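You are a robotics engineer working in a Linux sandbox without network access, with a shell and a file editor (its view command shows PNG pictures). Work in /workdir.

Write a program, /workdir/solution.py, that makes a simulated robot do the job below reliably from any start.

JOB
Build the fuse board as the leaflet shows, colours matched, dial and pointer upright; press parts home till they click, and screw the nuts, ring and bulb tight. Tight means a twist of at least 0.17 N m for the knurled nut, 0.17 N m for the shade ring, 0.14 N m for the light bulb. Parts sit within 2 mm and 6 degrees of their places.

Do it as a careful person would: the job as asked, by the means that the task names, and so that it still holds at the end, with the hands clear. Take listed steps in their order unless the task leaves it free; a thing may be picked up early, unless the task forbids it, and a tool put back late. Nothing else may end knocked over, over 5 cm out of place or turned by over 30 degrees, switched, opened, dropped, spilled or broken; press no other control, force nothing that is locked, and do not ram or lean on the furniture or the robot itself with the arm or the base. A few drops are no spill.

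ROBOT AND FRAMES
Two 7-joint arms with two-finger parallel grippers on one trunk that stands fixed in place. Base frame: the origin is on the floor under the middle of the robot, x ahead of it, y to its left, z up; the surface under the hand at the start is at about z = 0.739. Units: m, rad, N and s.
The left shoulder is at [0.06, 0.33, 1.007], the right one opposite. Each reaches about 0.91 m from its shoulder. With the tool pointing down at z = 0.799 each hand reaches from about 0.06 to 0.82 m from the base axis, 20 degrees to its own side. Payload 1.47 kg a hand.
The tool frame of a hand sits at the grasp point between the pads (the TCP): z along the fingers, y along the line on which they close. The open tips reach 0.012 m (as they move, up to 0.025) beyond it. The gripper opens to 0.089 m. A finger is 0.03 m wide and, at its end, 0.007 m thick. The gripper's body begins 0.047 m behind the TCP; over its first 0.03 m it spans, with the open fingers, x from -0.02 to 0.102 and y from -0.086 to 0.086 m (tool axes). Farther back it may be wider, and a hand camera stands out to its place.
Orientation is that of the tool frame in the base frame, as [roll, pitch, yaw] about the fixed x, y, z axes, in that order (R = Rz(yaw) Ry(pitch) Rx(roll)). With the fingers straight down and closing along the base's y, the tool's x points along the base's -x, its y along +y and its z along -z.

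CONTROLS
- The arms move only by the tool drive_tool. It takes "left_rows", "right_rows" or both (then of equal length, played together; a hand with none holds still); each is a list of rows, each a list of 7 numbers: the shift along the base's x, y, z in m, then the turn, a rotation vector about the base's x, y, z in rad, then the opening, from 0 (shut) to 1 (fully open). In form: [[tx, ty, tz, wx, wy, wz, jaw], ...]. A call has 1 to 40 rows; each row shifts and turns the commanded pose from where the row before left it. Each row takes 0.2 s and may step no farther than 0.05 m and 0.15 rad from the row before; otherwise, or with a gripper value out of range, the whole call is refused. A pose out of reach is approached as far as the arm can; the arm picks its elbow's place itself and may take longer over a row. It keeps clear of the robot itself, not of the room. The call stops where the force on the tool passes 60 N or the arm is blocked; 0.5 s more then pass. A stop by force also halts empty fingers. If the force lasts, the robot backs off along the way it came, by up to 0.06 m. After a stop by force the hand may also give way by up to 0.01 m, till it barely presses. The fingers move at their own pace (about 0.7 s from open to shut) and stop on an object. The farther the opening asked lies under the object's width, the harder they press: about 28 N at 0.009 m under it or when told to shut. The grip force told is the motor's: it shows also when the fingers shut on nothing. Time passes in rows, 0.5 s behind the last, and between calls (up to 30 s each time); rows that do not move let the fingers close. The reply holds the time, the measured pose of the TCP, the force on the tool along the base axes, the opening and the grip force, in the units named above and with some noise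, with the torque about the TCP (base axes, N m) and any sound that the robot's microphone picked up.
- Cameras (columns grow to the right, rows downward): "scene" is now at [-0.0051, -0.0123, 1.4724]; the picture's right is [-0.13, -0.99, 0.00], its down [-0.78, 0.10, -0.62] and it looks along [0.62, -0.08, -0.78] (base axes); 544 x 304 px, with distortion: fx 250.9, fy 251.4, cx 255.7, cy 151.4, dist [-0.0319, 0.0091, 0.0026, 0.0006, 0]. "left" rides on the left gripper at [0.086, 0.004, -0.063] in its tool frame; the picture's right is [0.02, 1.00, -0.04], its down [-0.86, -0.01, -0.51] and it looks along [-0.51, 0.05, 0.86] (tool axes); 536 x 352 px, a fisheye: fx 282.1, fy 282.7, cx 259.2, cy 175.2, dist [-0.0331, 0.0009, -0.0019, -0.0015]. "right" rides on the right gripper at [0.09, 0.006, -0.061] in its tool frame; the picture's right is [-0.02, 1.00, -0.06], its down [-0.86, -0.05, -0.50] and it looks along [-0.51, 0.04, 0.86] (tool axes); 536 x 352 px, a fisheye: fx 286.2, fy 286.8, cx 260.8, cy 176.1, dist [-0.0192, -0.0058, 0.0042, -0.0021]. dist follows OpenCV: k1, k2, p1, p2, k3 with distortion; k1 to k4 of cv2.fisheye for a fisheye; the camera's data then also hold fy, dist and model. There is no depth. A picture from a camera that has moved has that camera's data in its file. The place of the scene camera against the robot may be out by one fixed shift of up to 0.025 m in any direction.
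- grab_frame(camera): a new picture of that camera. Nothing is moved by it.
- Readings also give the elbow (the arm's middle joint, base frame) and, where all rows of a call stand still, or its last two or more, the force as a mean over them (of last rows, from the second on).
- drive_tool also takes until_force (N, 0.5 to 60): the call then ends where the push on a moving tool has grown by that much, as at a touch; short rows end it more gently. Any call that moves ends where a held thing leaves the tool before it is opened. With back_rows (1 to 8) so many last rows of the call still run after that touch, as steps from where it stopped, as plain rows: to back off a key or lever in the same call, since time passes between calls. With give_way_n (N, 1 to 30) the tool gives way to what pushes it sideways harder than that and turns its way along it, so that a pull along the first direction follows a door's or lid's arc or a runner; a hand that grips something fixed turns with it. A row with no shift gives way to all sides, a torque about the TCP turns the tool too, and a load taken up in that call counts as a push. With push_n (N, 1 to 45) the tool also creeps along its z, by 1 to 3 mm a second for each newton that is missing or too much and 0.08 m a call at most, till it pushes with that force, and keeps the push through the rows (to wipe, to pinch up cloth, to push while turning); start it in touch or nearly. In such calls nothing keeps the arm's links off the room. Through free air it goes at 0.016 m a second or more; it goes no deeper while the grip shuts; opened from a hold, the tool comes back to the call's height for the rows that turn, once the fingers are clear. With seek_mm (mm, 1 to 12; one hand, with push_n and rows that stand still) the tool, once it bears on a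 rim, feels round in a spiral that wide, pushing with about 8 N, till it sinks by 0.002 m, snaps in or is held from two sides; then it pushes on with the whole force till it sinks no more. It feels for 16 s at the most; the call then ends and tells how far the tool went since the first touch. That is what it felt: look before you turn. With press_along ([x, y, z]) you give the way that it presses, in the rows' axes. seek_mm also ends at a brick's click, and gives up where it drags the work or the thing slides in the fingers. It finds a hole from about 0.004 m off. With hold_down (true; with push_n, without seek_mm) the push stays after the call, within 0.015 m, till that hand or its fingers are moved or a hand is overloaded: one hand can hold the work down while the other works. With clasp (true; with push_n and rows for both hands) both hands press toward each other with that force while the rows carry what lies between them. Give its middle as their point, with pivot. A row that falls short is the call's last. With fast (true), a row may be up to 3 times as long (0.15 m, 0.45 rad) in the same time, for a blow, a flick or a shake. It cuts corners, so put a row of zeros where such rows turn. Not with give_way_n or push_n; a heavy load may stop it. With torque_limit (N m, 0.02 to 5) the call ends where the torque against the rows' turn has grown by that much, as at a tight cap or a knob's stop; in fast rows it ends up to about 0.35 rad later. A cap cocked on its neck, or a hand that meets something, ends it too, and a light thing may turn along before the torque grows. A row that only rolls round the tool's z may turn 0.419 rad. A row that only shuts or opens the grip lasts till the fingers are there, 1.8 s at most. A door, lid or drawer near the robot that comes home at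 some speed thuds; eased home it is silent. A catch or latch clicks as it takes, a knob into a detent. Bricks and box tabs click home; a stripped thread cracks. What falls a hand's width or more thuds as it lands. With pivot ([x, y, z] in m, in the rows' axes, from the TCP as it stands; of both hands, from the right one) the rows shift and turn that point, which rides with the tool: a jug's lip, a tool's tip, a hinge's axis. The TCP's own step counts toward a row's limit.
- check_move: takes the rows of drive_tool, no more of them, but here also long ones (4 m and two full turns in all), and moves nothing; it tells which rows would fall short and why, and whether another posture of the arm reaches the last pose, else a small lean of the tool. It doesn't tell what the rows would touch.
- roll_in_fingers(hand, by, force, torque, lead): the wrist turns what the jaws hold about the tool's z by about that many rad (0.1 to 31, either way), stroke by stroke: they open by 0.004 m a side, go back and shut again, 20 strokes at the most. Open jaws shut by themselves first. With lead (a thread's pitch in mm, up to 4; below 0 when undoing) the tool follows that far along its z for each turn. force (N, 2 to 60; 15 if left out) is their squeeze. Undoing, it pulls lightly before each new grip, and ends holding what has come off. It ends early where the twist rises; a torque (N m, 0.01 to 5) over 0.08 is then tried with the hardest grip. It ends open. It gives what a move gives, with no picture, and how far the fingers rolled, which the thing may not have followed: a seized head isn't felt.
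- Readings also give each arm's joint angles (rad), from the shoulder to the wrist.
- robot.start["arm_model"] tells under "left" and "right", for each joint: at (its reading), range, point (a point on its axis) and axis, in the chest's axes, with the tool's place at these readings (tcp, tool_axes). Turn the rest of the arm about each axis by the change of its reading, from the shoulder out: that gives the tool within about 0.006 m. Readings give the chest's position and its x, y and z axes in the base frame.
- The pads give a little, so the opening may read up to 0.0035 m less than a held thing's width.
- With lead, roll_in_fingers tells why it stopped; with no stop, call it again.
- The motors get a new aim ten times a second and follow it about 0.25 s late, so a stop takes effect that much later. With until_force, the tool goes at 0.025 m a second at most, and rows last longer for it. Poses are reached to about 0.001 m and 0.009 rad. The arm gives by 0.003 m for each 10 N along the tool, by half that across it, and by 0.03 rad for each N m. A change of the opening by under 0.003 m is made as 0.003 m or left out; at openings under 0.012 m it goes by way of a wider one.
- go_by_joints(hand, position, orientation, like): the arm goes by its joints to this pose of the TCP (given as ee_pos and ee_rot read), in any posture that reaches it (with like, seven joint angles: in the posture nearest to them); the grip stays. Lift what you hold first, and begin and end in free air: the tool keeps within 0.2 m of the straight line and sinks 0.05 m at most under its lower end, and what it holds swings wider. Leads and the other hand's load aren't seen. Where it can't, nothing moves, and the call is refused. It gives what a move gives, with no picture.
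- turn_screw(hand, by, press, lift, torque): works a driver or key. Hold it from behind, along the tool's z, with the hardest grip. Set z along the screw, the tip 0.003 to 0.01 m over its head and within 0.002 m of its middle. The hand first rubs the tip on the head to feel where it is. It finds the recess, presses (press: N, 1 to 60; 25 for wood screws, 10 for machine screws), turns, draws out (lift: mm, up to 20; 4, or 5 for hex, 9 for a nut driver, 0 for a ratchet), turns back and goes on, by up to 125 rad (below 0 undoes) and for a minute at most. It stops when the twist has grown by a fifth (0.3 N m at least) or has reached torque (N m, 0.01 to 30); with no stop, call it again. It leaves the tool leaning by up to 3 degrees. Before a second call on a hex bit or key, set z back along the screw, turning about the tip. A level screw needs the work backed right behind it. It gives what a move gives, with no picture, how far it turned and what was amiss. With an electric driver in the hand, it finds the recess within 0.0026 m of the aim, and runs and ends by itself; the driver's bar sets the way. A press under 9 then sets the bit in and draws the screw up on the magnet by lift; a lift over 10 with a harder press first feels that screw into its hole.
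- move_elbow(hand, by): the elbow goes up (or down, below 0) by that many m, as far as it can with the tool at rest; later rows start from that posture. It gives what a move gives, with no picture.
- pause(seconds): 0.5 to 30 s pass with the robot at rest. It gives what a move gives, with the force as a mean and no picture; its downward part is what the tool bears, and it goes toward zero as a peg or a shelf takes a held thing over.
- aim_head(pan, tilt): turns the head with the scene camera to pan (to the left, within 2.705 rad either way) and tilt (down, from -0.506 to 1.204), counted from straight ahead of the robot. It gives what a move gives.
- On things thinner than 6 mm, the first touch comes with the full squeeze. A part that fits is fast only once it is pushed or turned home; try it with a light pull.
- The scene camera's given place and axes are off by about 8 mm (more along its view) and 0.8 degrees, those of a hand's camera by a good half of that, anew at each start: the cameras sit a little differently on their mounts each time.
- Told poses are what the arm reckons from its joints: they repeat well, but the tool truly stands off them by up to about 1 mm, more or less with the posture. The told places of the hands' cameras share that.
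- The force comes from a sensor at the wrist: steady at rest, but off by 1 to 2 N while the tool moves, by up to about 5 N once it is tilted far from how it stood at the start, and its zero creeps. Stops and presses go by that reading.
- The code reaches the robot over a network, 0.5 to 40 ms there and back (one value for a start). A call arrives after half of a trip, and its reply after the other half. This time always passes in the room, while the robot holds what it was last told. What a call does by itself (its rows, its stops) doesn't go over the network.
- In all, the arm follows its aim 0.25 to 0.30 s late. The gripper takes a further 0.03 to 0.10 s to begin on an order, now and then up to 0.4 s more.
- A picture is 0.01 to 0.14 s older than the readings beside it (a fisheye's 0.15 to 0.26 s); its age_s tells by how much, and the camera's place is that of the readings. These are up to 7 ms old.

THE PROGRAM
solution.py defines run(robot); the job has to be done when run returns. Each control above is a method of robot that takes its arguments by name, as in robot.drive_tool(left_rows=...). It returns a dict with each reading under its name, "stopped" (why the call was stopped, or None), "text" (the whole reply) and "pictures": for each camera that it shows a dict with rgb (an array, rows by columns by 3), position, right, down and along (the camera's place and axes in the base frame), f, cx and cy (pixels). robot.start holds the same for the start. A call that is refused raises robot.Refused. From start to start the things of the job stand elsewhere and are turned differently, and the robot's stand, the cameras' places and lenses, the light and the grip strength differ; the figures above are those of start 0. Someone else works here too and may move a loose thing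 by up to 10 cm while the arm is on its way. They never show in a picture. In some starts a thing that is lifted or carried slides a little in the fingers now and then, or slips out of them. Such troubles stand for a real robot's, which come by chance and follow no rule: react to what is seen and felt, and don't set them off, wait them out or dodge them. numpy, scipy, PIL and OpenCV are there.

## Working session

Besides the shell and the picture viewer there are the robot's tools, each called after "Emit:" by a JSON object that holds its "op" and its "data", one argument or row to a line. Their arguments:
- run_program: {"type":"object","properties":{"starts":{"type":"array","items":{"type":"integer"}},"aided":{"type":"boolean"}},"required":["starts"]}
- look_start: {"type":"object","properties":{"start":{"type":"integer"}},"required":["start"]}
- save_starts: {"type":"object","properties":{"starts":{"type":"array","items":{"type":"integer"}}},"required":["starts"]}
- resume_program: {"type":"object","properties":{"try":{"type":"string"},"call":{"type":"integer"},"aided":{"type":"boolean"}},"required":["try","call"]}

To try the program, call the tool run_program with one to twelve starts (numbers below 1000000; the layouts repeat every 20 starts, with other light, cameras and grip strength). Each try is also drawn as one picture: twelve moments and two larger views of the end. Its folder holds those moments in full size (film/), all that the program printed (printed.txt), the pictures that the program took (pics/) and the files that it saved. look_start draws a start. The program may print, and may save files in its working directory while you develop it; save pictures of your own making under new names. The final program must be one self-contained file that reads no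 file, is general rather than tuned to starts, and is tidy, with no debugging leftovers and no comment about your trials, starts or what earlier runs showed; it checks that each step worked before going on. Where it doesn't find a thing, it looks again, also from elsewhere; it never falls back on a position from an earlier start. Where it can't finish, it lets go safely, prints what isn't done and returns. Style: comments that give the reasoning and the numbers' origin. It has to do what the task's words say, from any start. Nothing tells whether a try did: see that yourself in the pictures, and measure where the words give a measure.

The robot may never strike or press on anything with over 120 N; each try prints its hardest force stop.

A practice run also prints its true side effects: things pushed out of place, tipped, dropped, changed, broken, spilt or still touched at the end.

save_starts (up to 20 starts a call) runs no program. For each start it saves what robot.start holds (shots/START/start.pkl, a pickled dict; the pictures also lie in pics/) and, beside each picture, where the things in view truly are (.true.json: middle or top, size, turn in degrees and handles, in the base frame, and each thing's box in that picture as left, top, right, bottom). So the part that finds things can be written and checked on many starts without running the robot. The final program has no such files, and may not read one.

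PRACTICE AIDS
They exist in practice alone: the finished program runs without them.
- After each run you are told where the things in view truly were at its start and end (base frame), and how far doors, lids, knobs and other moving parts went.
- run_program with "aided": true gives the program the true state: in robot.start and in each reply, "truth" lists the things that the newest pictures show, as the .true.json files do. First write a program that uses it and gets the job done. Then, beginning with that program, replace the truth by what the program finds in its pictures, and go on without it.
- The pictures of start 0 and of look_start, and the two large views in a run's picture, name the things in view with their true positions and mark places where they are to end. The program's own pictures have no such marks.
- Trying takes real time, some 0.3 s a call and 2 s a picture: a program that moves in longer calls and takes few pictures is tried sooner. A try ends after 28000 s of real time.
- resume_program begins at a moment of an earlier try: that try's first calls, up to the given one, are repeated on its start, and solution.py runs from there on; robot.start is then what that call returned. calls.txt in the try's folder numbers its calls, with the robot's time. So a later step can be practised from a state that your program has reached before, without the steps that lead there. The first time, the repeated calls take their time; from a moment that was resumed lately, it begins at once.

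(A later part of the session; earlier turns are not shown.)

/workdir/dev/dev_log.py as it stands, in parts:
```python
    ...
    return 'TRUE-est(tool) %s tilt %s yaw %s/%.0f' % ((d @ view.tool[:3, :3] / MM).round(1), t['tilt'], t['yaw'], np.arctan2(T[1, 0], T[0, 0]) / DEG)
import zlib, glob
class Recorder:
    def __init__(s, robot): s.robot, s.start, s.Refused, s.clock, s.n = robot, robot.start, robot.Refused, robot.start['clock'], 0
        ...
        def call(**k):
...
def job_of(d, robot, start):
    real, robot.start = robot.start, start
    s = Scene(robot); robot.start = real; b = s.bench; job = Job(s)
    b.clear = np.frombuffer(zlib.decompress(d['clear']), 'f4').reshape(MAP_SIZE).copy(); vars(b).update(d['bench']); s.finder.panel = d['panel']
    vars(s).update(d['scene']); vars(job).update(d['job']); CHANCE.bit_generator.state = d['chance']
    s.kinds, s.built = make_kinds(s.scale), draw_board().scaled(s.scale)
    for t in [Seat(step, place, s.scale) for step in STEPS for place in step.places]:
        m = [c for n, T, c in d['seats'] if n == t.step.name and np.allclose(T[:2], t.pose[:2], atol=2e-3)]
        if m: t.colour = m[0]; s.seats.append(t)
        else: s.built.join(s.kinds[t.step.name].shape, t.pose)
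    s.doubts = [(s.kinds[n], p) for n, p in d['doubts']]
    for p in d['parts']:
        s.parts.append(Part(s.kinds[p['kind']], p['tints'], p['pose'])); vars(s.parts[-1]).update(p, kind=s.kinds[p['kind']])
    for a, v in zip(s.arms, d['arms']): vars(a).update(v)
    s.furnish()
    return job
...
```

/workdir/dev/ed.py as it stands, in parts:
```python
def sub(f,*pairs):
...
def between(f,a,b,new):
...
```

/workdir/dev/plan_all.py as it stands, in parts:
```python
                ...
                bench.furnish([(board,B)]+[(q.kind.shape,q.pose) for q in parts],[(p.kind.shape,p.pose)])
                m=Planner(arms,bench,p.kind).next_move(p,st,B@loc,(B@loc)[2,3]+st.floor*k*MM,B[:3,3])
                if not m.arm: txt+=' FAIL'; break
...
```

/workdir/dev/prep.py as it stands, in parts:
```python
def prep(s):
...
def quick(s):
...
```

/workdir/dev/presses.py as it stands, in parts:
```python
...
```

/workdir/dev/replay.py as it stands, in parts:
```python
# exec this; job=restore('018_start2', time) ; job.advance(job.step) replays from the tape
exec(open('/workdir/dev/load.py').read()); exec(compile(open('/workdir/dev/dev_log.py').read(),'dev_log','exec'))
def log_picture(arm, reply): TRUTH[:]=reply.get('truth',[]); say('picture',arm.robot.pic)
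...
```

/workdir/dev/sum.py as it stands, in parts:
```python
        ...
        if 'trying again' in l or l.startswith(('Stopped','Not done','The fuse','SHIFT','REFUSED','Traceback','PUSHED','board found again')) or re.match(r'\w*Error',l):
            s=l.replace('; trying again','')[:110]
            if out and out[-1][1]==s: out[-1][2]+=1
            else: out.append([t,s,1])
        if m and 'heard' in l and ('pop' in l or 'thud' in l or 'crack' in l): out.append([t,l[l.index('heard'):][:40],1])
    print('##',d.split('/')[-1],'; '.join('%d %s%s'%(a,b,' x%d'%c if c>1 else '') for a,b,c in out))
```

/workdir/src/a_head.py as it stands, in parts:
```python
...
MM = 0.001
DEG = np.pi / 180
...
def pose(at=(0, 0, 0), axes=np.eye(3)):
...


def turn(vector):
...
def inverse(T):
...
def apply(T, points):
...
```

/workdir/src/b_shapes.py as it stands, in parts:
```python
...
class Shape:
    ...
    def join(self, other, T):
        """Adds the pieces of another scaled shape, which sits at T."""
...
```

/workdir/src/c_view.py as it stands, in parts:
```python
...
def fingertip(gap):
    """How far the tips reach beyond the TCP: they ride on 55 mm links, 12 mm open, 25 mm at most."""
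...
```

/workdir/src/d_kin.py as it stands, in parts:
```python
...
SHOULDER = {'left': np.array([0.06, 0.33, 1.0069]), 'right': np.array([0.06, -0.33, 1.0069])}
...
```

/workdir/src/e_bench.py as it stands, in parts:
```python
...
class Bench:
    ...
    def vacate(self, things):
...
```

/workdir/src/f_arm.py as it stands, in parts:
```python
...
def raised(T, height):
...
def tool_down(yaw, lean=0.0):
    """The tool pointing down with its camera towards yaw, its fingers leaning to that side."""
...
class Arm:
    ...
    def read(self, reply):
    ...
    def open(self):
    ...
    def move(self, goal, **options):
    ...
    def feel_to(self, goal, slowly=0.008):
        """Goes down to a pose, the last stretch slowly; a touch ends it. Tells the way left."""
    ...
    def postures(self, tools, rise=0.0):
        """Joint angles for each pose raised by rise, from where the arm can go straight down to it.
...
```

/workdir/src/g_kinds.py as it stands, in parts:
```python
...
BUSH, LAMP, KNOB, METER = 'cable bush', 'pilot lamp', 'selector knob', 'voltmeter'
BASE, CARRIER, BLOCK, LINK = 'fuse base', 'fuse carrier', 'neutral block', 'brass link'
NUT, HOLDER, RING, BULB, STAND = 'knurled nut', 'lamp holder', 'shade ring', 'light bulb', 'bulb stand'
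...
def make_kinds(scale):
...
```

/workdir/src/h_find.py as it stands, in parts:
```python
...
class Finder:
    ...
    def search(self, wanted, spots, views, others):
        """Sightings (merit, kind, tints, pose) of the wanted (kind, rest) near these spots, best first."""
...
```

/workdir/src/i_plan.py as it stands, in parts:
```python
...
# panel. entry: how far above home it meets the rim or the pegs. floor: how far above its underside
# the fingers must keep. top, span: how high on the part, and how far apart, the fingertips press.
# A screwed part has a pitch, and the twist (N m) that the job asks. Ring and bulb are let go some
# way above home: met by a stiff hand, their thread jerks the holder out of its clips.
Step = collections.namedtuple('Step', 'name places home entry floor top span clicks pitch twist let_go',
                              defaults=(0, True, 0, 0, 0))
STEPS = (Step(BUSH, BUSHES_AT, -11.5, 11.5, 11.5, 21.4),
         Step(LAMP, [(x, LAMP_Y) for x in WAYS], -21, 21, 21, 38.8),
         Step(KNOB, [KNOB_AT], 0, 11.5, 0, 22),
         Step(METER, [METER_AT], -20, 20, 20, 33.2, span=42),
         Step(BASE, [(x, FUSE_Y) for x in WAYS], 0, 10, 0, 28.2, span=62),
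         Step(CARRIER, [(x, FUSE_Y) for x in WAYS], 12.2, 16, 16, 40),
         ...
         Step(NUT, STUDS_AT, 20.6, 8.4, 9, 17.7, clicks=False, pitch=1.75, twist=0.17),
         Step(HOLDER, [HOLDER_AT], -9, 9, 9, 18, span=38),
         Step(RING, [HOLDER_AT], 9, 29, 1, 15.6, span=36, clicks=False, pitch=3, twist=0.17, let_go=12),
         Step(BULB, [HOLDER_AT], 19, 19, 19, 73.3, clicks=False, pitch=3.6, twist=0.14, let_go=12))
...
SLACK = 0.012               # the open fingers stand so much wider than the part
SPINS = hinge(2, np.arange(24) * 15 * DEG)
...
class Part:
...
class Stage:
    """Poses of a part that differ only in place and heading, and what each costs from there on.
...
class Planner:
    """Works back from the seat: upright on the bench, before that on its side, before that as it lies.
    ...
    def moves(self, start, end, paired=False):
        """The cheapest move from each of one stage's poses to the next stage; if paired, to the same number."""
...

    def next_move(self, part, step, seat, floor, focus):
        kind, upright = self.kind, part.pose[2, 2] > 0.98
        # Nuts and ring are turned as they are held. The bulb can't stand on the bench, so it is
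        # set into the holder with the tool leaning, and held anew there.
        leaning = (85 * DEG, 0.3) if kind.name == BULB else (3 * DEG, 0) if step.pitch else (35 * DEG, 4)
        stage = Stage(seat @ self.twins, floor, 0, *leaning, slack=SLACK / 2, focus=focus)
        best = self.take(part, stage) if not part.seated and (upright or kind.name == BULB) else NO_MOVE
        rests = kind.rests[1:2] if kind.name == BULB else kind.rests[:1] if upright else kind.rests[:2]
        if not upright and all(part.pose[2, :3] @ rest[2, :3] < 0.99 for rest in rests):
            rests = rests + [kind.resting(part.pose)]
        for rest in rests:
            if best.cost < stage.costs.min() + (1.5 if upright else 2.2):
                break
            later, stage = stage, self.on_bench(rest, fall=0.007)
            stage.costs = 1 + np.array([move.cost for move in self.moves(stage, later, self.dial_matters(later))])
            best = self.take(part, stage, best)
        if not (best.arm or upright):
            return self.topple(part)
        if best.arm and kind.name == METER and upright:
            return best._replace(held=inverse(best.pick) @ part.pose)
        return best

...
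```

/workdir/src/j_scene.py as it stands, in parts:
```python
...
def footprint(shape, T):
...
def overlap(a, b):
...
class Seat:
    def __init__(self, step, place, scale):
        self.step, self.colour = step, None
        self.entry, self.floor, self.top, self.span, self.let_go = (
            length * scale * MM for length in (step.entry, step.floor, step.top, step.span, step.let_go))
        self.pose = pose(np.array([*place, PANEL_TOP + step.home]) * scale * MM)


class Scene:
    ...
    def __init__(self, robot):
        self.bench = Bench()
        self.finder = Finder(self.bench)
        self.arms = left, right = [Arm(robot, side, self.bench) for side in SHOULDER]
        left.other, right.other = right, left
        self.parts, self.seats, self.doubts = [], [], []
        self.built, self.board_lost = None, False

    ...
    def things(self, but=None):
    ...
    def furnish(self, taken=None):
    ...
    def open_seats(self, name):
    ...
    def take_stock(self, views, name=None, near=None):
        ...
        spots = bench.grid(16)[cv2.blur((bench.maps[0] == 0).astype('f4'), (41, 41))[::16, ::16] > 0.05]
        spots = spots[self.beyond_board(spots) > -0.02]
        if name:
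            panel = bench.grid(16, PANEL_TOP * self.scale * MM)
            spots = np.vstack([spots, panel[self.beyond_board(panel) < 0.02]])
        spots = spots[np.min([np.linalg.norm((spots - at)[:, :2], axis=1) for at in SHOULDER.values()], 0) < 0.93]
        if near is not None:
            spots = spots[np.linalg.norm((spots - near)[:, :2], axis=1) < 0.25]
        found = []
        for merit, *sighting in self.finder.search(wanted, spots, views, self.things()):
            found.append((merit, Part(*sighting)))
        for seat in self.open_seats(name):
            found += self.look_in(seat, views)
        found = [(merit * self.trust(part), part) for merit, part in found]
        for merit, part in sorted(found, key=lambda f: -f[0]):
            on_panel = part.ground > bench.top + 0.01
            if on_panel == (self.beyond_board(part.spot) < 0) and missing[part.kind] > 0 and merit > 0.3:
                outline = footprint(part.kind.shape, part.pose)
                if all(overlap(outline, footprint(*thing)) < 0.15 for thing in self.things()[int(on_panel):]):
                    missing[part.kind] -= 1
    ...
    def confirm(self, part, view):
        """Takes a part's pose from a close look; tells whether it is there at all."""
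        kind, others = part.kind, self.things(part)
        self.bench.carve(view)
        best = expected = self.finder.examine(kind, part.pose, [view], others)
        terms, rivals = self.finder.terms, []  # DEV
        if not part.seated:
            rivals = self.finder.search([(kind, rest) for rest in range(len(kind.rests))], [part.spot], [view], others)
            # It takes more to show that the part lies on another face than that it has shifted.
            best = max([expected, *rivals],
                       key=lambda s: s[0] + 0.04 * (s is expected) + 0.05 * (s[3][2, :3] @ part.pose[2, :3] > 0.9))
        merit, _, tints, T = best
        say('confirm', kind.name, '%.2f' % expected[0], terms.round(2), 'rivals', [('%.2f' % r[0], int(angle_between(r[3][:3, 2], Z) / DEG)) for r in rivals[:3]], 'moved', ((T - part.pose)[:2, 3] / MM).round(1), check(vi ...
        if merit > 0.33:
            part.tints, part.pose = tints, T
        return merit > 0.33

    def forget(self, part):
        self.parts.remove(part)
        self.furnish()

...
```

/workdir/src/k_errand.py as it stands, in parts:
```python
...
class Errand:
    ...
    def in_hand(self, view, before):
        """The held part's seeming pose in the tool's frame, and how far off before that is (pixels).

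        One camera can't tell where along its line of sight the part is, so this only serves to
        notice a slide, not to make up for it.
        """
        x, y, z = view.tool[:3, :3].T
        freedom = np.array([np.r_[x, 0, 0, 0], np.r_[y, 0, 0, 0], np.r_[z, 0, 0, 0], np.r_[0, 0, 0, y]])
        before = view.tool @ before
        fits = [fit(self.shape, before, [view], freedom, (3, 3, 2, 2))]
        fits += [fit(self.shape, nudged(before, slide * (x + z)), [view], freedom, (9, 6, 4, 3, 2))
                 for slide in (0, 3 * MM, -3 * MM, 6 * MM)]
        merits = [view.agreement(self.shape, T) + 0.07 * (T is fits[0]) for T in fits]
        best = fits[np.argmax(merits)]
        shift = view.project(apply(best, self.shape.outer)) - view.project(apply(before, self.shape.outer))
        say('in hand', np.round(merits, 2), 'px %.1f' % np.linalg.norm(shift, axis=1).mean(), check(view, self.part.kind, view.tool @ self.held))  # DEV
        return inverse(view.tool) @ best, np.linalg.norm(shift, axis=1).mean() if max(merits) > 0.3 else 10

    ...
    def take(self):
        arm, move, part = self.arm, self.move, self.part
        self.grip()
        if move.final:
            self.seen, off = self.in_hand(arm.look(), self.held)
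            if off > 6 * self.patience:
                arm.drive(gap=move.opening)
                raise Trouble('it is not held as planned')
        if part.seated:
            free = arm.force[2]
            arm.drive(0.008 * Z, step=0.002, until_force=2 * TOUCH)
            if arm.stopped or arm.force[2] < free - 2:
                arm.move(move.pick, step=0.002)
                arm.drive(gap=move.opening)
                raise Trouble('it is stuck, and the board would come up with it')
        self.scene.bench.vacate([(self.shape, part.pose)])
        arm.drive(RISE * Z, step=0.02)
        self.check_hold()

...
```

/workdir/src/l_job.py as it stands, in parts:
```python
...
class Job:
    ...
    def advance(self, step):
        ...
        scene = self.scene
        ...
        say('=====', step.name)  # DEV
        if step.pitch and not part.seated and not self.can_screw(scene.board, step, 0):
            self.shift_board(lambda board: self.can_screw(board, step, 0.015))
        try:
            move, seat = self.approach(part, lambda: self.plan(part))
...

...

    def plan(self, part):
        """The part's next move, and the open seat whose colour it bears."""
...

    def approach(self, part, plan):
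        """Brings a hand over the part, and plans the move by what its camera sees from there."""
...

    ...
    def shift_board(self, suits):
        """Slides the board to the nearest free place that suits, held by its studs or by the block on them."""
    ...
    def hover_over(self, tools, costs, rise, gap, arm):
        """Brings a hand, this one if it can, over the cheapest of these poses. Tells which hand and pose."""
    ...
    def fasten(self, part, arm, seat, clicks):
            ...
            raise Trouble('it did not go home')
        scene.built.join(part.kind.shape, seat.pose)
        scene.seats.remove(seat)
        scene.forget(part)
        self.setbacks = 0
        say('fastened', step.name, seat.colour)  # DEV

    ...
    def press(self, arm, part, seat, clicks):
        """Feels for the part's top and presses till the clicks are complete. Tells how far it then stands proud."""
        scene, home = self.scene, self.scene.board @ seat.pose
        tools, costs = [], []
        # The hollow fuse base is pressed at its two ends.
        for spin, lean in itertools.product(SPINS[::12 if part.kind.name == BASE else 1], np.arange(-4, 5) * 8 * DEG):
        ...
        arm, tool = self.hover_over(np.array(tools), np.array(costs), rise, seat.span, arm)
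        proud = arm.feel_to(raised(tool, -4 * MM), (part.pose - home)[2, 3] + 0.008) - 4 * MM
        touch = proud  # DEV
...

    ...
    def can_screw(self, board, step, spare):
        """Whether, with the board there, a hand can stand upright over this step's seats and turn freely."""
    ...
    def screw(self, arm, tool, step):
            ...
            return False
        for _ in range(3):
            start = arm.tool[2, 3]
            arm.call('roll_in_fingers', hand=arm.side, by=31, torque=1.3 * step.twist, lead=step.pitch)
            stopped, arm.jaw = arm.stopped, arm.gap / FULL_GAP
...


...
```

View /workdir/v/a.png

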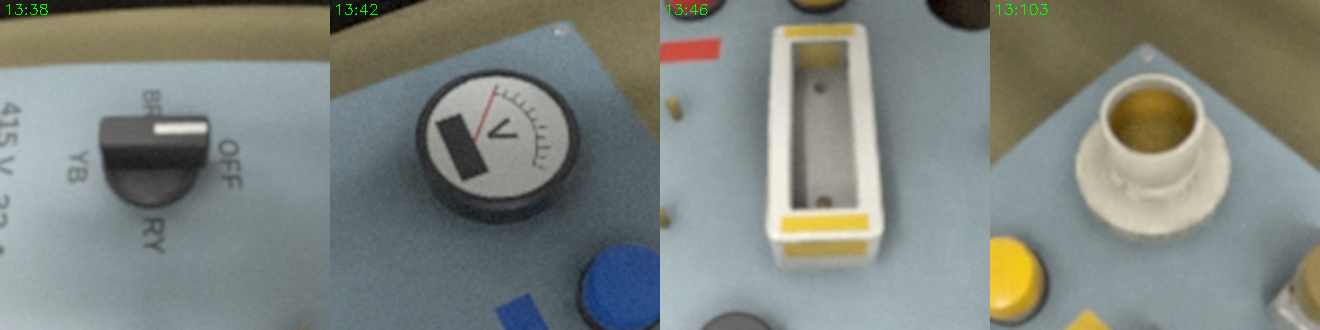

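```bash
cd /workdir && cat > dev/seats.py <<'EOF'
exec(open('/workdir/dev/load.py').read()); exec(open('/workdir/dev/prep.py').read())
class FR:
    def __init__(s,n): s.start=pickle.load(open(f'/workdir/shots/{n}/start.pkl','rb'))
for s in map(int,sys.argv[1:]):
  vs,tr,bench,F,board,B,k=quick(s); kinds=make_kinds(k)
  parts=[Part(kinds[n],c,T) for m,n,c,T in pickle.load(open(f'/workdir/cache/inv{s}.pkl','rb'))[1]]
  L,R=arms=[Arm(FR(s),sd,bench) for sd in ('left','right')]; L.other,R.other=R,L
  bench.furnish([(board,B)]); out=[]
  for a in (R,L):
    q=a.postures(np.array([pose((.3,np.sign(SHOULDER[a.side][1])*y,1.08))@tool_down(0) for y in (.48,.42,.36,.3,.24)])); a.joints=a.parked=q[~np.isnan(q[:,0])][0]
  for st in STEPS:
    out.append(st.name[-4:])
    for at,p in zip(st.places,[p for p in parts if p.kind.name==st.name]):
        seat=Seat(st,at,k); parts.remove(p); bench.vacate([(p.kind.shape,p.pose)])
        bench.furnish([(board,B)]+[(q.kind.shape,q.pose) for q in parts])
        P=Planner(arms,bench,p.kind); home=B@seat.pose
        leaning=(85 * DEG, 0.3) if st.name == BULB else (3 * DEG, 0) if st.pitch else (35 * DEG, 4)
        stage=Stage(home@P.twins,home[2,3]+seat.floor,0,*leaning,slack=SLACK/2,focus=B[:3,3])
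        m=min(P.moves(stage,stage),key=lambda m:m.cost)
        out.append('%s%.0f'%(m.arm.side[0],np.arccos(min(1,-m.drop[2,2]))/DEG) if m.arm else 'XX')
        board.join(p.kind.shape,seat.pose)
  print(s,*out,flush=True)
EOF
(python3 dev/seats.py 0 1 2 3 4 5 6 7 8 9 > /tmp/a1 &  python3 dev/seats.py 10 11 12 13 14 15 16 17 18 19 > /tmp/a2; wait); cat /tmp/a1 /tmp/a2
```

```text
0 bush r0 r0 lamp r8 r8 r8 knob l0 eter l8 base r0 r0 r0 rier r0 r0 r0 lock r0 link r0  nut r0 r0 lder r8 ring r0 bulb r15
1 bush r0 r0 lamp l0 l0 r8 knob l0 eter l0 base l0 r0 r0 rier l0 r0 r0 lock r0 link r0  nut r0 r0 lder r8 ring r0 bulb r23
2 bush r0 r0 lamp l0 l0 l8 knob l0 eter l0 base l0 r0 r0 rier l0 r0 r0 lock r0 link r0  nut r0 r0 lder r15 ring XX bulb r23
3 bush r0 r0 lamp l0 l0 r0 knob l0 eter l0 base l0 r0 r0 rier l0 r0 r0 lock r0 link r0  nut r0 r0 lder r0 ring r0 bulb r8
4 bush r0 r0 lamp l0 l8 r0 knob l0 eter l0 base l0 r0 r0 rier r0 r0 r0 lock r0 link r0  nut r0 r0 lder r0 ring r0 bulb r8
5 bush r0 r0 lamp r0 r0 r0 knob l0 eter l0 base l0 r0 r0 rier r0 r0 r0 lock r0 link r0  nut r0 r0 lder r0 ring r0 bulb r15
6 bush r0 r0 lamp l0 l8 XX knob l0 eter l0 base l0 l0 r0 rier l0 l0 r8 lock r0 link r0  nut r0 r0 lder r15 ring XX bulb l30
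7 bush r0 r0 lamp l8 r8 r0 knob l0 eter l0 base l0 r0 r0 rier r0 r0 r0 lock r0 link r0  nut r0 r0 lder r0 ring r0 bulb r8
8 bush l0 l0 lamp l0 l0 l0 knob l0 eter l0 base l0 l0 l0 rier l0 l0 l0 lock r0 link l0  nut l0 r0 lder l0 ring l0 bulb l15
9 bush r0 r0 lamp l0 l0 r0 knob l0 eter l0 base l0 r0 r0 rier l0 r0 r0 lock r0 link r0  nut r0 r0 lder r0 ring r0 bulb r8
10 bush r0 r0 lamp l0 l0 r0 knob l0 eter l0 base l0 r0 r0 rier r0 r0 r0 lock r0 link r0  nut r0 r0 lder r0 ring r0 bulb r8
11 bush r0 r0 lamp l8 l8 l22 knob l0 eter l0 base l0 l0 r0 rier l0 l0 l0 lock r0 link r0  nut r0 r0 lder r15 ring XX bulb l30
12 bush r0 r0 lamp r0 l0 l0 knob r0 eter r0 base r0 r0 r0 rier r0 r0 r0 lock r0 link r0  nut l0 r0 lder l0 ring l0 bulb l8
13 bush r0 r0 lamp l0 r0 l0 knob l0 eter l0 base r0 r0 r0 rier r0 r0 r0 lock r0 link r0  nut r0 r0 lder l0 ring l0 bulb r22
14 bush r0 r0 lamp l0 r0 r0 knob l0 eter l0 base l0 r0 r0 rier r0 r0 r0 lock r0 link r0  nut r0 r0 lder r0 ring r0 bulb r8
15 bush r0 r0 lamp l8 r8 r8 knob l0 eter l8 base l0 r0 r0 rier r0 r0 r0 lock r0 link r0  nut r0 r0 lder r0 ring r0 bulb r15
16 bush r0 r0 lamp r0 l0 l0 knob r0 eter r0 base r0 r0 l0 rier r0 r0 r0 lock r0 link r0  nut r0 r0 lder l0 ring l0 bulb l8
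17 bush r0 r0 lamp l0 r0 r0 knob l0 eter l0 base l0 r0 r0 rier r0 r0 r0 lock r0 link r0  nut r0 r0 lder r0 ring r0 bulb r8
18 bush r0 r0 lamp l0 l0 r8 knob l0 eter l0 base l0 r0 r0 rier r0 r0 r0 lock r0 link r0  nut r0 r0 lder r0 ring r0 bulb r15
19 bush r0 r0 lamp l0 l0 l8 knob l0 eter l0 base l0 l0 l0 rier l0 l0 l0 lock r8 link r0  nut r0 r0 lder l15 ring XX bulb l22
```

```bash
cd /workdir/dev && python3 - <<'EOF'
from ed import *
sub('src/i_plan.py',
"""# the fingers must keep. top, span: how high on the part, and how far apart, the fingertips press.
# A screwed part has""","""# the fingers must keep. top: its height. rim: how far from its middle a hollow part has its wall.
# A screwed part has""",
"floor top span clicks","floor top rim clicks",
", 33.2, span=42)",", 33.2)","28.2, span=62)","28.2, rim=13)","9, 9, 18, span=38)","9, 9, 47, rim=14.5)","15.6, span=36,","15.6, rim=19,",
"""    def next_move(self, part, step, seat, floor, focus):
        kind, upright = self.kind, part.pose[2, 2] > 0.98
""","""    def in_seat(self, seat, board):
""",
"""        leaning = (85 * DEG, 0.3) if kind.name == BULB else (3 * DEG, 0) if step.pitch else (35 * DEG, 4)
        stage = Stage(seat @ self.twins, floor, 0, *leaning, slack=SLACK / 2, focus=focus)
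""","""        leaning = (85 * DEG, 0.3) if self.kind.name == BULB else (3 * DEG, 0) if seat.step.pitch else (35 * DEG, 4)
        home = board @ seat.pose
        return Stage(home @ self.twins, home[2, 3] + seat.floor, 0, *leaning, slack=SLACK / 2, focus=board[:3, 3])

    def suits(self, stage):
        return any(move.arm for move in self.moves(stage, stage))

    def next_move(self, part, stage):
        kind, upright = self.kind, part.pose[2, 2] > 0.98
""")
sub('src/j_scene.py',"self.top, self.span, self.let_go","self.top, self.rim, self.let_go","step.top, step.span, step.let_go","step.top, step.rim, step.let_go",
"self.parts, self.seats, self.doubts = [], [], []","self.parts, self.seats, self.done, self.doubts = [], [], [], []",
"""        found = []
        for merit, *sighting in self.finder.search(wanted, spots, views, self.things()):
            found.append((merit, Part(*sighting)))
""","""        fitted = [footprint(self.kinds[seat.step.name].shape, self.board @ seat.pose) for seat in self.done]
        found = [(merit, Part(kind, tints, T))
                 for merit, kind, tints, T in self.finder.search(wanted, spots, views, self.things())
                 if all(overlap(footprint(kind.shape, T), outline) < 0.5 for outline in fitted)]
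""",
"""    def forget(self, part):
""","""    def tick_off(self, part, seat):
        self.built.join(part.kind.shape, seat.pose)
        self.seats.remove(seat)
        self.done.append(seat)
        self.forget(part)

    def forget(self, part):
""")
sub('src/k_errand.py',"0.07 * (T is fits[0])","0.15 * (T is fits[0])","if max(merits) > 0.3 else 10","if max(merits) > 0.35 else 12","off > 6 * self.patience","off > 8 * self.patience")
sub('src/l_job.py',"""        scene.built.join(part.kind.shape, seat.pose)
        scene.seats.remove(seat)
        scene.forget(part)
""","""        scene.tick_off(part, seat)
""",
"""        if step.pitch and not part.seated and not self.can_screw(scene.board, step, 0):
            self.shift_board(lambda board: self.can_screw(board, step, 0.015))
""","""        if not part.seated:
            self.bring_within_reach(part)
""",
"for _ in range(3):\n            start = arm.tool[2, 3]\n            arm.call('roll","for _ in range(5):\n            start = arm.tool[2, 3]\n            arm.call('roll")
between('src/l_job.py',"    def plan(self, part):","    def approach",'''    def seat_for(self, part):
        """The open seat whose colour the part bears."""
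        return max(self.scene.open_seats(part.kind.name), key=lambda seat: part.tints.get(seat.colour, 0))

    def plan(self, part):
        scene, seat = self.scene, self.seat_for(part)
        scene.furnish(part)
        planner = Planner(scene.arms, self.bench, part.kind, 0.1 * self.setbacks * (self.setbacks > 1))
        return planner.next_move(part, planner.in_seat(seat, scene.board)), seat

    def bring_within_reach(self, part):
        """Draws the board nearer, if no hand can work at the part's seat where it stands."""
        scene, seat = self.scene, self.seat_for(part)

        def stretch(board):
            return min(np.linalg.norm(apply(board, seat.pose[:3, 3]) - at) for at in SHOULDER.values())

        if seat.step.pitch and not self.can_screw(scene.board, seat.step, 0):
            self.shift_board(lambda board: self.can_screw(board, seat.step, 0.015))
        scene.furnish(part)
        planner = Planner(scene.arms, self.bench, part.kind)
        if not planner.suits(planner.in_seat(seat, scene.board)):
            self.shift_board(lambda board: stretch(board) < stretch(scene.board) - 0.02)

''')
between('src/l_job.py',"        tools, costs = [], []\n        # The hollow fuse base","        proud = arm.feel_to(raised(tool, -4 * MM), (part",'''        # Open fingers splay under a push; they only serve to feel for the ring round the holder's neck.
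        gap, spins, rolls, tools, costs = 1.9 * seat.rim * (part.kind.name == RING), SPINS, [0], [], []
        leans = np.arange(-4, 5) * 8 * DEG
        if part.kind.name == BASE:
            spins, rolls = SPINS[::12], leans       # the fingers' ends have to bridge its slot
        for spin, lean, roll in itertools.product(spins, leans, rolls):
            # Leaning fingers touch with the lowest edge of their ends.
            edge = (-0.014 * np.sign(lean), 0.0065 * np.sign(roll), fingertip(gap))
            tools.append(home @ spin @ pose((-seat.rim * np.sign(lean), 0, seat.top))
                         @ tool_down(0, lean) @ turn(roll * X) @ inverse(pose(edge)))
            costs.append(4 * abs(lean) + 3 * abs(roll))
        rise = seat.entry + 0.04
        arm, tool = self.hover_over(np.array(tools), np.array(costs), rise, gap, arm)
''')
sub('dev/dev_log.py',"else: s.built.join(s.kinds[t.step.name].shape, t.pose)","elif not ONLY or t.step.name in ONLY: s.built.join(s.kinds[t.step.name].shape, t.pose); s.done.append(t)","import zlib, glob","import zlib, glob\nONLY = ()")
open('only.py','w').write('''
ONLY = (METER, BASE, HOLDER, RING, BULB)
_build = Job.build
def _only(self):
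    self.scene.seats = [s for s in self.scene.seats if s.step.name in ONLY]
    _build(self)
Job.build = _only
STEPS = STEPS[-3:] + STEPS[:-3]
''')
sub('dev/plan_all.py',"m=Planner(arms,bench,p.kind).next_move(p,st,B@loc,(B@loc)[2,3]+st.floor*k*MM,B[:3,3])","P=Planner(arms,bench,p.kind); m=P.next_move(p,P.in_seat(Seat(st,at,k),B))")
EOF
cd .. && cat > t.py <<'EOF'
exec(open('/workdir/dev/load.py').read())
for lean,roll in ((.2,0),(0,.2),(-.2,-.2)):
    edge = (-0.014 * np.sign(lean), 0.0065 * np.sign(roll), fingertip(0))
    T=pose((-.013*np.sign(lean),0,0))@tool_down(0,lean)@turn(roll*X)@inverse(pose(edge))
    print((apply(T,[(x,y,fingertip(0)) for x in (-.015,.015) for y in (-.007,.007)])/MM).round(1).tolist())
EOF
python3 t.py; python3 dev/build.py dev dev/dev_log.py dev/only.py
```

```text
[[-14.0, 7.0, -0.2], [-14.0, -7.0, -0.2], [15.4, 7.0, 5.8], [15.4, -7.0, 5.8]]
[[-15.0, 13.2, 2.7], [-15.0, -0.5, -0.1], [15.0, 13.2, 2.7], [15.0, -0.5, -0.1]]
[[-15.4, 0.5, 5.7], [-14.9, -13.2, 8.4], [14.0, 0.5, -0.3], [14.5, -13.2, 2.4]]
2406 lines
```

Emit:
{"op": "run_program", "data": {
  "starts": [13,9,5,2,11,19],
  "aided": true
}}

```text
start 13: the program ran to its end; ended at 1265 s after 712 calls; force stops 0; side effects: none; picture: runs/018_start13/film.png
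truly, at the start (base frame, m): fuse board middle [0.443, 0.147, 0.768], turned -1.0 degrees; neutral block middle [0.554, -0.061, 0.744], turned 19.0 degrees; brass link middle [0.694, 0.08, 0.741], turned -87.0 degrees; blue-marked fuse base middle [0.714, 0.575, 0.749], turned 103.0 degrees; blue-marked fuse carrier middle [0.387, 0.38, 0.748], turned -154.0 degrees; pilot lamp middle [0.677, 0.459, 0.749], turned -8.0 degrees; red-marked fuse base middle [0.668, -0.1, 0.749], turned 6.0 degrees; red-marked fuse carrier middle [0.695, 0.165, 0.748], turned -92.0 degrees; pilot lamp middle [0.645, 0.22, 0.749], turned -11.0 degrees; yellow-marked fuse base middle [0.54, 0.364, 0.749], turned 12.0 degrees; yellow-marked fuse carrier middle [0.728, 0.283, 0.748], turned 77.0 degrees; pilot lamp middle [0.501, 0.535, 0.749], turned 122.0 degrees; voltmeter middle [0.672, -0.328, 0.751], turned 140.0 degrees; selector knob middle [0.589, 0.415, 0.746], turned 5.0 degrees; cable bush middle [0.435, -0.29, 0.745], turned 29.0 degrees; cable bush middle [0.433, -0.149, 0.745], turned -72.0 degrees
truly, at the end (base frame, m): fuse board middle [0.442, 0.149, 0.768], turned -2.0 degrees; neutral block middle [0.554, -0.061, 0.744], turned 19.0 degrees; brass link middle [0.694, 0.08, 0.741], turned -87.0 degrees; blue-marked fuse base middle [0.714, 0.575, 0.749], turned 103.0 degrees; blue-marked fuse carrier middle [0.387, 0.38, 0.748], turned -154.0 degrees; pilot lamp middle [0.677, 0.459, 0.749], turned -8.0 degrees; red-marked fuse base middle [0.668, -0.1, 0.749], turned 6.0 degrees; red-marked fuse carrier middle [0.695, 0.165, 0.748], turned -92.0 degrees; pilot lamp middle [0.645, 0.22, 0.749], turned -11.0 degrees; yellow-marked fuse base middle [0.54, 0.364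, 0.749], turned 12.0 degrees; yellow-marked fuse carrier middle [0.728, 0.283, 0.748], turned 77.0 degrees; pilot lamp middle [0.501, 0.535, 0.749], turned 122.0 degrees; voltmeter middle [0.672, -0.328, 0.751], turned 140.0 degrees; selector knob middle [0.589, 0.415, 0.746], turned 5.0 degrees; cable bush middle [0.435, -0.29, 0.745], turned 29.0 degrees; cable bush middle [0.433, -0.149, 0.745], turned -72.0 degrees

start 9: the program ran to its end; ended at 1121 s after 683 calls; force stops 0; side effects: none; picture: runs/018_start9/film.png
truly, at the start (base frame, m): fuse board middle [0.61, 0.04, 0.777], turned -93.0 degrees; neutral block middle [0.412, -0.321, 0.75], turned 94.0 degrees; brass link middle [0.337, -0.179, 0.747], turned -33.0 degrees; blue-marked fuse base middle [0.662, 0.3, 0.755], turned 161.0 degrees; blue-marked fuse carrier middle [0.429, 0.261, 0.754], turned -21.0 degrees; pilot lamp middle [0.579, 0.519, 0.755], turned -46.0 degrees; yellow-marked fuse base middle [0.52, 0.29, 0.755], turned -32.0 degrees; yellow-marked fuse carrier middle [0.858, -0.371, 0.754], turned 69.0 degrees; pilot lamp middle [0.722, 0.261, 0.755], turned -12.0 degrees; red-marked fuse base middle [0.511, 0.464, 0.755], turned -9.0 degrees; red-marked fuse carrier middle [0.393, 0.08, 0.754], turned 86.0 degrees; pilot lamp middle [0.697, 0.449, 0.755], turned -142.0 degrees; voltmeter middle [0.625, -0.224, 0.758], turned -101.0 degrees; selector knob middle [0.645, -0.425, 0.752], turned -174.0 degrees; cable bush middle [0.39, -0.03, 0.752], turned -1.0 degrees; cable bush middle [0.746, -0.17, 0.752], turned 139.0 degrees
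truly, at the end (base frame, m): fuse board middle [0.623, 0.041, 0.777], turned -94.0 degrees; neutral block middle [0.412, -0.321, 0.75], turned 94.0 degrees; brass link middle [0.337, -0.179, 0.747], turned -33.0 degrees; blue-marked fuse base middle [0.662, 0.3, 0.755], turned 161.0 degrees; blue-marked fuse carrier middle [0.429, 0.261, 0.754], turned -21.0 degrees; yellow-marked fuse base middle [0.52, 0.29, 0.755], turned -32.0 degrees; yellow-marked fuse carrier middle [0.86, -0.374, 0.754], turned 76.0 degrees; pilot lamp middle [0.722, 0.261, 0.755], turned -12.0 degrees; red-marked fuse base middle [0.511, 0.464, 0.755], turned -9.0 degrees; red-marked fuse carrier middle [0.393, 0.08, 0.754], turned 86.0 degrees; pilot lamp middle [0.697, 0.449, 0.755], turned -142.0 degrees; voltmeter middle [0.625, -0.224, 0.758], turned -101.0 degrees; selector knob middle [0.645, -0.425, 0.752], turned -174.0 degrees; cable bush middle [0.39, -0.03, 0.752], turned -1.0 degrees; cable bush middle [0.746, -0.17, 0.752], turned 139.0 degrees; knurled nut middle [0.572, -0.282, 0.75], turned 7.0 degrees

start 5: the program ran to its end; ended at 592 s after 374 calls; force stops 0; side effects: none; picture: runs/018_start5/film.png
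truly, at the start (base frame, m): fuse board middle [0.596, -0.096, 0.768], turned -90.0 degrees; neutral block middle [0.577, 0.209, 0.741], turned -57.0 degrees; brass link middle [0.481, -0.425, 0.738], turned -119.0 degrees; yellow-marked fuse base middle [0.513, -0.513, 0.746], turned 84.0 degrees; yellow-marked fuse carrier middle [0.363, -0.139, 0.745], turned 59.0 degrees; pilot lamp middle [0.723, 0.315, 0.746], turned 132.0 degrees; red-marked fuse base middle [0.412, 0.275, 0.746], turned 169.0 degrees; red-marked fuse carrier middle [0.526, -0.315, 0.745], turned -97.0 degrees; pilot lamp middle [0.805, 0.134, 0.746], turned -73.0 degrees; blue-marked fuse base middle [0.679, -0.371, 0.746], turned 160.0 degrees; blue-marked fuse carrier middle [0.715, 0.128, 0.745], turned 173.0 degrees; pilot lamp middle [0.36, 0.121, 0.746], turned -35.0 degrees; voltmeter middle [0.903, 0.252, 0.749], turned -70.0 degrees; selector knob middle [0.461, -0.36, 0.743], turned -75.0 degrees; cable bush middle [0.748, -0.133, 0.743], turned -167.0 degrees; cable bush middle [0.342, -0.195, 0.743], turned 9.0 degrees
truly, at the end (base frame, m): fuse board middle [0.596, -0.096, 0.768], turned -90.0 degrees; neutral block middle [0.577, 0.209, 0.741], turned -57.0 degrees; brass link middle [0.481, -0.425, 0.738], turned -119.0 degrees; yellow-marked fuse base middle [0.577, -0.039, 0.788], turned 90.0 degrees; yellow-marked fuse carrier middle [0.363, -0.139, 0.745], turned 59.0 degrees; pilot lamp middle [0.723, 0.315, 0.746], turned 132.0 degrees; red-marked fuse base middle [0.577, -0.096, 0.788], turned 90.0 degrees; red-marked fuse carrier middle [0.526, -0.315, 0.745], turned -97.0 degrees; pilot lamp middle [0.805, 0.134, 0.746], turned -73.0 degrees; blue-marked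 fuse base middle [0.577, -0.154, 0.788], turned -90.0 degrees; blue-marked fuse carrier middle [0.715, 0.128, 0.745], turned 173.0 degrees; pilot lamp middle [0.36, 0.121, 0.746], turned -35.0 degrees; voltmeter middle [0.653, 0.027, 0.77], turned -90.0 degrees; selector knob middle [0.461, -0.36, 0.743], turned -75.0 degrees; cable bush middle [0.748, -0.133, 0.743], turned -167.0 degrees; cable bush middle [0.342, -0.195, 0.743], turned 9.0 degrees

start 2: the program ran to its end; ended at 648 s after 396 calls; force stops 0; side effects: none; picture: runs/018_start2/film.png
truly, at the start (base frame, m): fuse board middle [0.629, 0.057, 0.773], turned -71.0 degrees; neutral block middle [0.457, -0.052, 0.747], turned 114.0 degrees; brass link middle [0.543, -0.188, 0.744], turned 124.0 degrees; red-marked fuse base middle [0.784, 0.225, 0.752], turned 0.0 degrees; red-marked fuse carrier middle [0.87, -0.226, 0.751], turned -93.0 degrees; pilot lamp middle [0.463, 0.3, 0.752], turned -7.0 degrees; blue-marked fuse base middle [0.705, 0.406, 0.752], turned -136.0 degrees; blue-marked fuse carrier middle [0.858, 0.414, 0.751], turned -69.0 degrees; pilot lamp middle [0.675, 0.545, 0.752], turned -48.0 degrees; yellow-marked fuse base middle [0.604, 0.336, 0.752], turned 89.0 degrees; yellow-marked fuse carrier middle [0.66, -0.206, 0.751], turned 32.0 degrees; pilot lamp middle [0.573, 0.538, 0.752], turned -176.0 degrees; voltmeter middle [0.418, 0.128, 0.755], turned 117.0 degrees; selector knob middle [0.48, -0.428, 0.749], turned -119.0 degrees; cable bush middle [0.862, -0.299, 0.749], turned 149.0 degrees; cable bush middle [0.69, -0.139, 0.749], turned -80.0 degrees
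truly, at the end (base frame, m): fuse board middle [0.615, 0.052, 0.773], turned -74.0 degrees; neutral block middle [0.457, -0.052, 0.747], turned 114.0 degrees; brass link middle [0.543, -0.188, 0.744], turned 124.0 degrees; red-marked fuse base middle [0.784, 0.225, 0.752], turned 0.0 degrees; red-marked fuse carrier middle [0.87, -0.226, 0.751], turned -93.0 degrees; pilot lamp middle [0.463, 0.3, 0.752], turned -7.0 degrees; blue-marked fuse base middle [0.705, 0.406, 0.752], turned -136.0 degrees; blue-marked fuse carrier middle [0.858, 0.414, 0.751], turned -69.0 degrees; yellow-marked fuse base middle [0.604, 0.336, 0.752], turned 89.0 degrees; yellow-marked fuse carrier middle [0.66, -0.206, 0.751], turned 32.0 degrees; voltmeter middle [0.418, 0.128, 0.755], turned 117.0 degrees; selector knob middle [0.48, -0.428, 0.749], turned -119.0 degrees; cable bush middle [0.862, -0.299, 0.749], turned 149.0 degrees; cable bush middle [0.69, -0.139, 0.749], turned -80.0 degrees; knurled nut middle [0.595, -0.289, 0.747], turned -94.0 degrees; knurled nut middle [0.739, -0.167, 0.747], turned 149.0 degrees

start 11: the program ran to its end; ended at 923 s after 620 calls; force stops 0; side effects: none; picture: runs/018_start11/film.png
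truly, at the start (base frame, m): fuse board middle [0.674, 0.067, 0.773], turned -90.0 degrees; neutral block middle [0.531, -0.199, 0.747], turned -161.0 degrees; brass link middle [0.683, -0.213, 0.744], turned 114.0 degrees; red-marked fuse base middle [0.477, 0.105, 0.752], turned -124.0 degrees; red-marked fuse carrier middle [0.519, -0.291, 0.751], turned -142.0 degrees; pilot lamp middle [0.738, 0.465, 0.752], turned 73.0 degrees; yellow-marked fuse base middle [0.458, 0.309, 0.752], turned -111.0 degrees; yellow-marked fuse carrier middle [0.803, 0.45, 0.751], turned 91.0 degrees; pilot lamp middle [0.602, 0.442, 0.752], turned 19.0 degrees; blue-marked fuse base middle [0.654, 0.346, 0.752], turned 136.0 degrees; blue-marked fuse carrier middle [0.386, -0.109, 0.751], turned -95.0 degrees; pilot lamp middle [0.586, 0.357, 0.752], turned 13.0 degrees; voltmeter middle [0.563, -0.382, 0.755], turned -80.0 degrees; selector knob middle [0.754, 0.303, 0.749], turned 1.0 degrees; cable bush middle [0.626, -0.351, 0.749], turned -111.0 degrees; cable bush middle [0.757, -0.392, 0.749], turned -108.0 degrees
truly, at the end (base frame, m): fuse board middle [0.653, 0.041, 0.773], turned -92.0 degrees; neutral block middle [0.531, -0.199, 0.747], turned -161.0 degrees; brass link middle [0.683, -0.213, 0.744], turned 114.0 degrees; red-marked fuse base middle [0.637, 0.098, 0.793], turned -92.0 degrees; red-marked fuse carrier middle [0.519, -0.291, 0.751], turned -142.0 degrees; pilot lamp middle [0.738, 0.465, 0.752], turned 73.0 degrees; yellow-marked fuse base middle [0.634, 0.042, 0.793], turned -92.0 degrees; yellow-marked fuse carrier middle [0.803, 0.45, 0.751], turned 91.0 degrees; pilot lamp middle [0.602, 0.442, 0.752], turned 19.0 degrees; blue-marked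 fuse base middle [0.632, -0.014, 0.793], turned 88.0 degrees; blue-marked fuse carrier middle [0.386, -0.109, 0.751], turned -95.0 degrees; pilot lamp middle [0.586, 0.357, 0.752], turned 13.0 degrees; voltmeter middle [0.713, 0.159, 0.775], turned -91.0 degrees; selector knob middle [0.754, 0.303, 0.749], turned 1.0 degrees; cable bush middle [0.626, -0.351, 0.749], turned -111.0 degrees; cable bush middle [0.757, -0.392, 0.749], turned -108.0 degrees

start 19: the program ran to its end; ended at 741 s after 499 calls; force stops 0; side effects: none; picture: runs/018_start19/film.png
truly, at the start (base frame, m): fuse board middle [0.635, 0.105, 0.771], turned -68.0 degrees; neutral block middle [0.43, -0.275, 0.747], turned 7.0 degrees; brass link middle [0.503, -0.172, 0.744], turned 54.0 degrees; blue-marked fuse base middle [0.433, 0.337, 0.752], turned -100.0 degrees; blue-marked fuse carrier middle [0.631, 0.531, 0.751], turned 37.0 degrees; pilot lamp middle [0.719, 0.406, 0.752], turned 72.0 degrees; red-marked fuse base middle [0.908, 0.364, 0.752], turned -52.0 degrees; red-marked fuse carrier middle [0.716, 0.321, 0.751], turned -150.0 degrees; pilot lamp middle [0.358, 0.161, 0.752], turned -76.0 degrees; yellow-marked fuse base middle [0.429, 0.46, 0.752], turned 37.0 degrees; yellow-marked fuse carrier middle [0.541, 0.307, 0.751], turned -71.0 degrees; pilot lamp middle [0.593, 0.428, 0.752], turned -42.0 degrees; voltmeter middle [0.758, -0.159, 0.754], turned -137.0 degrees; selector knob middle [0.9, -0.333, 0.749], turned 72.0 degrees; cable bush middle [0.675, -0.11, 0.748], turned 9.0 degrees; cable bush middle [0.787, 0.147, 0.748], turned 134.0 degrees
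truly, at the end (base frame, m): fuse board middle [0.605, 0.077, 0.771], turned -74.0 degrees; neutral block middle [0.43, -0.275, 0.747], turned 7.0 degrees; brass link middle [0.503, -0.172, 0.744], turned 54.0 degrees; blue-marked fuse base middle [0.574, 0.122, 0.789], turned -75.0 degrees; pilot lamp middle [0.719, 0.406, 0.752], turned 72.0 degrees; red-marked fuse base middle [0.588, 0.072, 0.789], turned -74.0 degrees; red-marked fuse carrier middle [0.716, 0.321, 0.751], turned -150.0 degrees; pilot lamp middle [0.358, 0.161, 0.752], turned -76.0 degrees; yellow-marked fuse base middle [0.603, 0.022, 0.789], turned 106.0 degrees; yellow-marked fuse carrier middle [0.541, 0.307, 0.751], turned -71.0 degrees; pilot lamp middle [0.593, 0.428, 0.752], turned -42.0 degrees; voltmeter middle [0.624, 0.199, 0.773], turned -74.0 degrees; selector knob middle [0.9, -0.333, 0.749], turned 72.0 degrees; cable bush middle [0.675, -0.11, 0.748], turned 9.0 degrees; cable bush middle [0.787, 0.147, 0.748], turned 134.0 degrees; knurled nut middle [0.857, -0.236, 0.747], turned -160.0 degrees
```

```bash
cd /workdir; sed -i "s/l.replace('; trying again','')\[:110\]/l.replace('; trying again','').replace('it ','')[:14 if l.startswith('REFUSED') else 11 if l.startswith('board f') else 60]/; s/l\[l.index('heard'):\]\[:40\]/l[l.index('heard')+7:][:28]/" dev/sum.py; python3 dev/sum.py 018 | cut -c1-700; python3 dev/presses.py 018 | cut -c1-600
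```

```text
## 018_start2 116 PUSHED ON [-0.6 -0.7  2.3] False; 138 PUSHED ON [-1.1 -0.6  4.3] False; 160 PUSHED ON [-0.4 -0.6  3.1] False; 164 lamp holder: did not go home; 234 PUSHED ON [-0.3 -0.2  2. ] False; 255 PUSHED ON [-2.8 -1.4  2.9] True; 258 SHIFT BOARD [-0.02 -0.01] -7.000000000000005; 334 shade ring: the fingers shut on nothing; 449 light bulb: the board is awkwardly placed and cannot be move x4; 505 board found; 505 light bulb: the board is awkwardly placed and cannot be move x5; 570 board found; 570 light bulb: the board is awkwardly placed and cannot be move x5; 632 board found; 632 light bulb: the board is awkwardly placed and cannot be move x2; 632 Stopped: the light bulb could not be 
## 018_start5 496 fuse base: has slid in the fingers; 589 The fuse board is built.
## 018_start9 373 pop fingers rolled: 5.411 st; 571 PUSHED ON [-0.5 -0.1  3.5] False; 593 PUSHED ON [-0.7  0.4  3.1] False; 615 PUSHED ON [-0.6  0.   0.6] False; 618 light bulb: did not go home; 672 light bulb: something is in the way; 684 light bulb: the fingers met something; 721 light bulb: something is in the way; 772 board found; 791 light bulb: the fingers met something x5; 881 board found; 911 light bulb: is stuck, and the board would come up with it; 935 light bulb: slipped out of the fingers; 958 light bulb: the fingers met something x3; 1029 board found; 1073 light bulb: has slid in the fingers; 1100 REFUSED right  x2; 1112 light bulb: has slid in the fingers; 1115 Stopped: the lig
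## 018_start11 98 PUSHED ON [-2.  -0.5  2.5] True; 100 SHIFT BOARD [-0.02 -0.01] -6.999999999999999; 128 board found; 128 SHIFT BOARD [0. 0.] -14.000000000000005; 160 board found; 256 SHIFT BOARD [0. 0.] -13.999999999999996; 283 board found; 331 pop fingers rolled: 1.047 st; 494 voltmeter: sits askew; 513 voltmeter: the fingers shut on nothing x3; 603 board found x2; 873 fuse base: has slid in the fingers; 919 The fuse board is built.
## 018_start13 338 pop fingers rolled: 2.793 st; 400 pop fingers rolled: 7.47 str; 559 light bulb: did not go home; 596 light bulb: something is in the way x3; 724 board found; 771 light bulb: something is in the way x3; 856 light bulb: the fingers met something; 893 light bulb: something is in the way; 941 board found; 992 light bulb: something is in the way x2; 1045 light bulb: is stuck, and the board would come up with it; 1088 light bulb: something is in the way x2; 1170 board found; 1218 light bulb: something is in the way x2; 1258 Stopped: the light bulb could not be fitted.; 1262 Not done: light bulb, voltmeter, fuse base, fuse base, fuse 
## 018_start19 106 SHIFT BOARD [-0.03 -0.02] -14.000000000000002; 135 board found; 135 SHIFT BOARD [0. 0.] -13.999999999999998; 163 board found; 289 light bulb: has slid in the fingers x2; 373 pop fingers rolled: 2.496 st; 703 SHIFT BOARD [0.02 0.01] 0.0; 731 board found; 735 The fuse board is built.
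lamp holder | 11:L8 1.3>-4.7 28N; 13:1.6>0.4 18N; 19:L16 1.5>0.1 19N; 2:L8 1.2>1.2 28N !-1; 2:L8 1.3>1.3 28N !-1; 2:L8 1.2>1.3 28N !-1; 2:L8 1.0>1.4 28N !-1; 2:L8 1.2>0.3 28N; 5:1.7>0.3 33N; 9:1.7>0.3 31N
shade ring | 11:1.6>1.6 0N; 13:2.1>2.1 1N; 19:1.8>1.8 1N; 2:1.8>1.8 1N; 5:2.1>2.1 0N; 9:27.0>27.0 1N; 9:7.0>7.0 0N; 9:1.9>1.9 0N
light bulb | 11:L8 -1.8>-1.8 2N; 13:-0.4>-1.5 48N !-1; 13:-1.5>-1.4 47N !-1; 13:-1.2>-1.4 48N !-1; 19:L8 3.3>3.3 1N; 19:L8 -1.6>-1.6 3N; 5:-1.8>-1.8 3N; 9:-0.1>-0.3 31N !-1; 9:-0.3>-0.4 31N !-1; 9:-0.5>-0.1 34N !-1
voltmeter | 11:1.6>0.4 25N; 19:L16 1.8>0.5 16N; 5:2.1>0.9 17N
fuse base | 11:1.2>-0.1 20N; 11:1.1>-0.3 18N; 11:1.0>-0.2 17N; 19:1.1>0.2 19N; 19:2.4>1.5 19N; 19:1.2>0.3 17N; 5:1.4>0.1 20N; 5:1.6>0.3 15N; 5:1.4>0.1 14N
```

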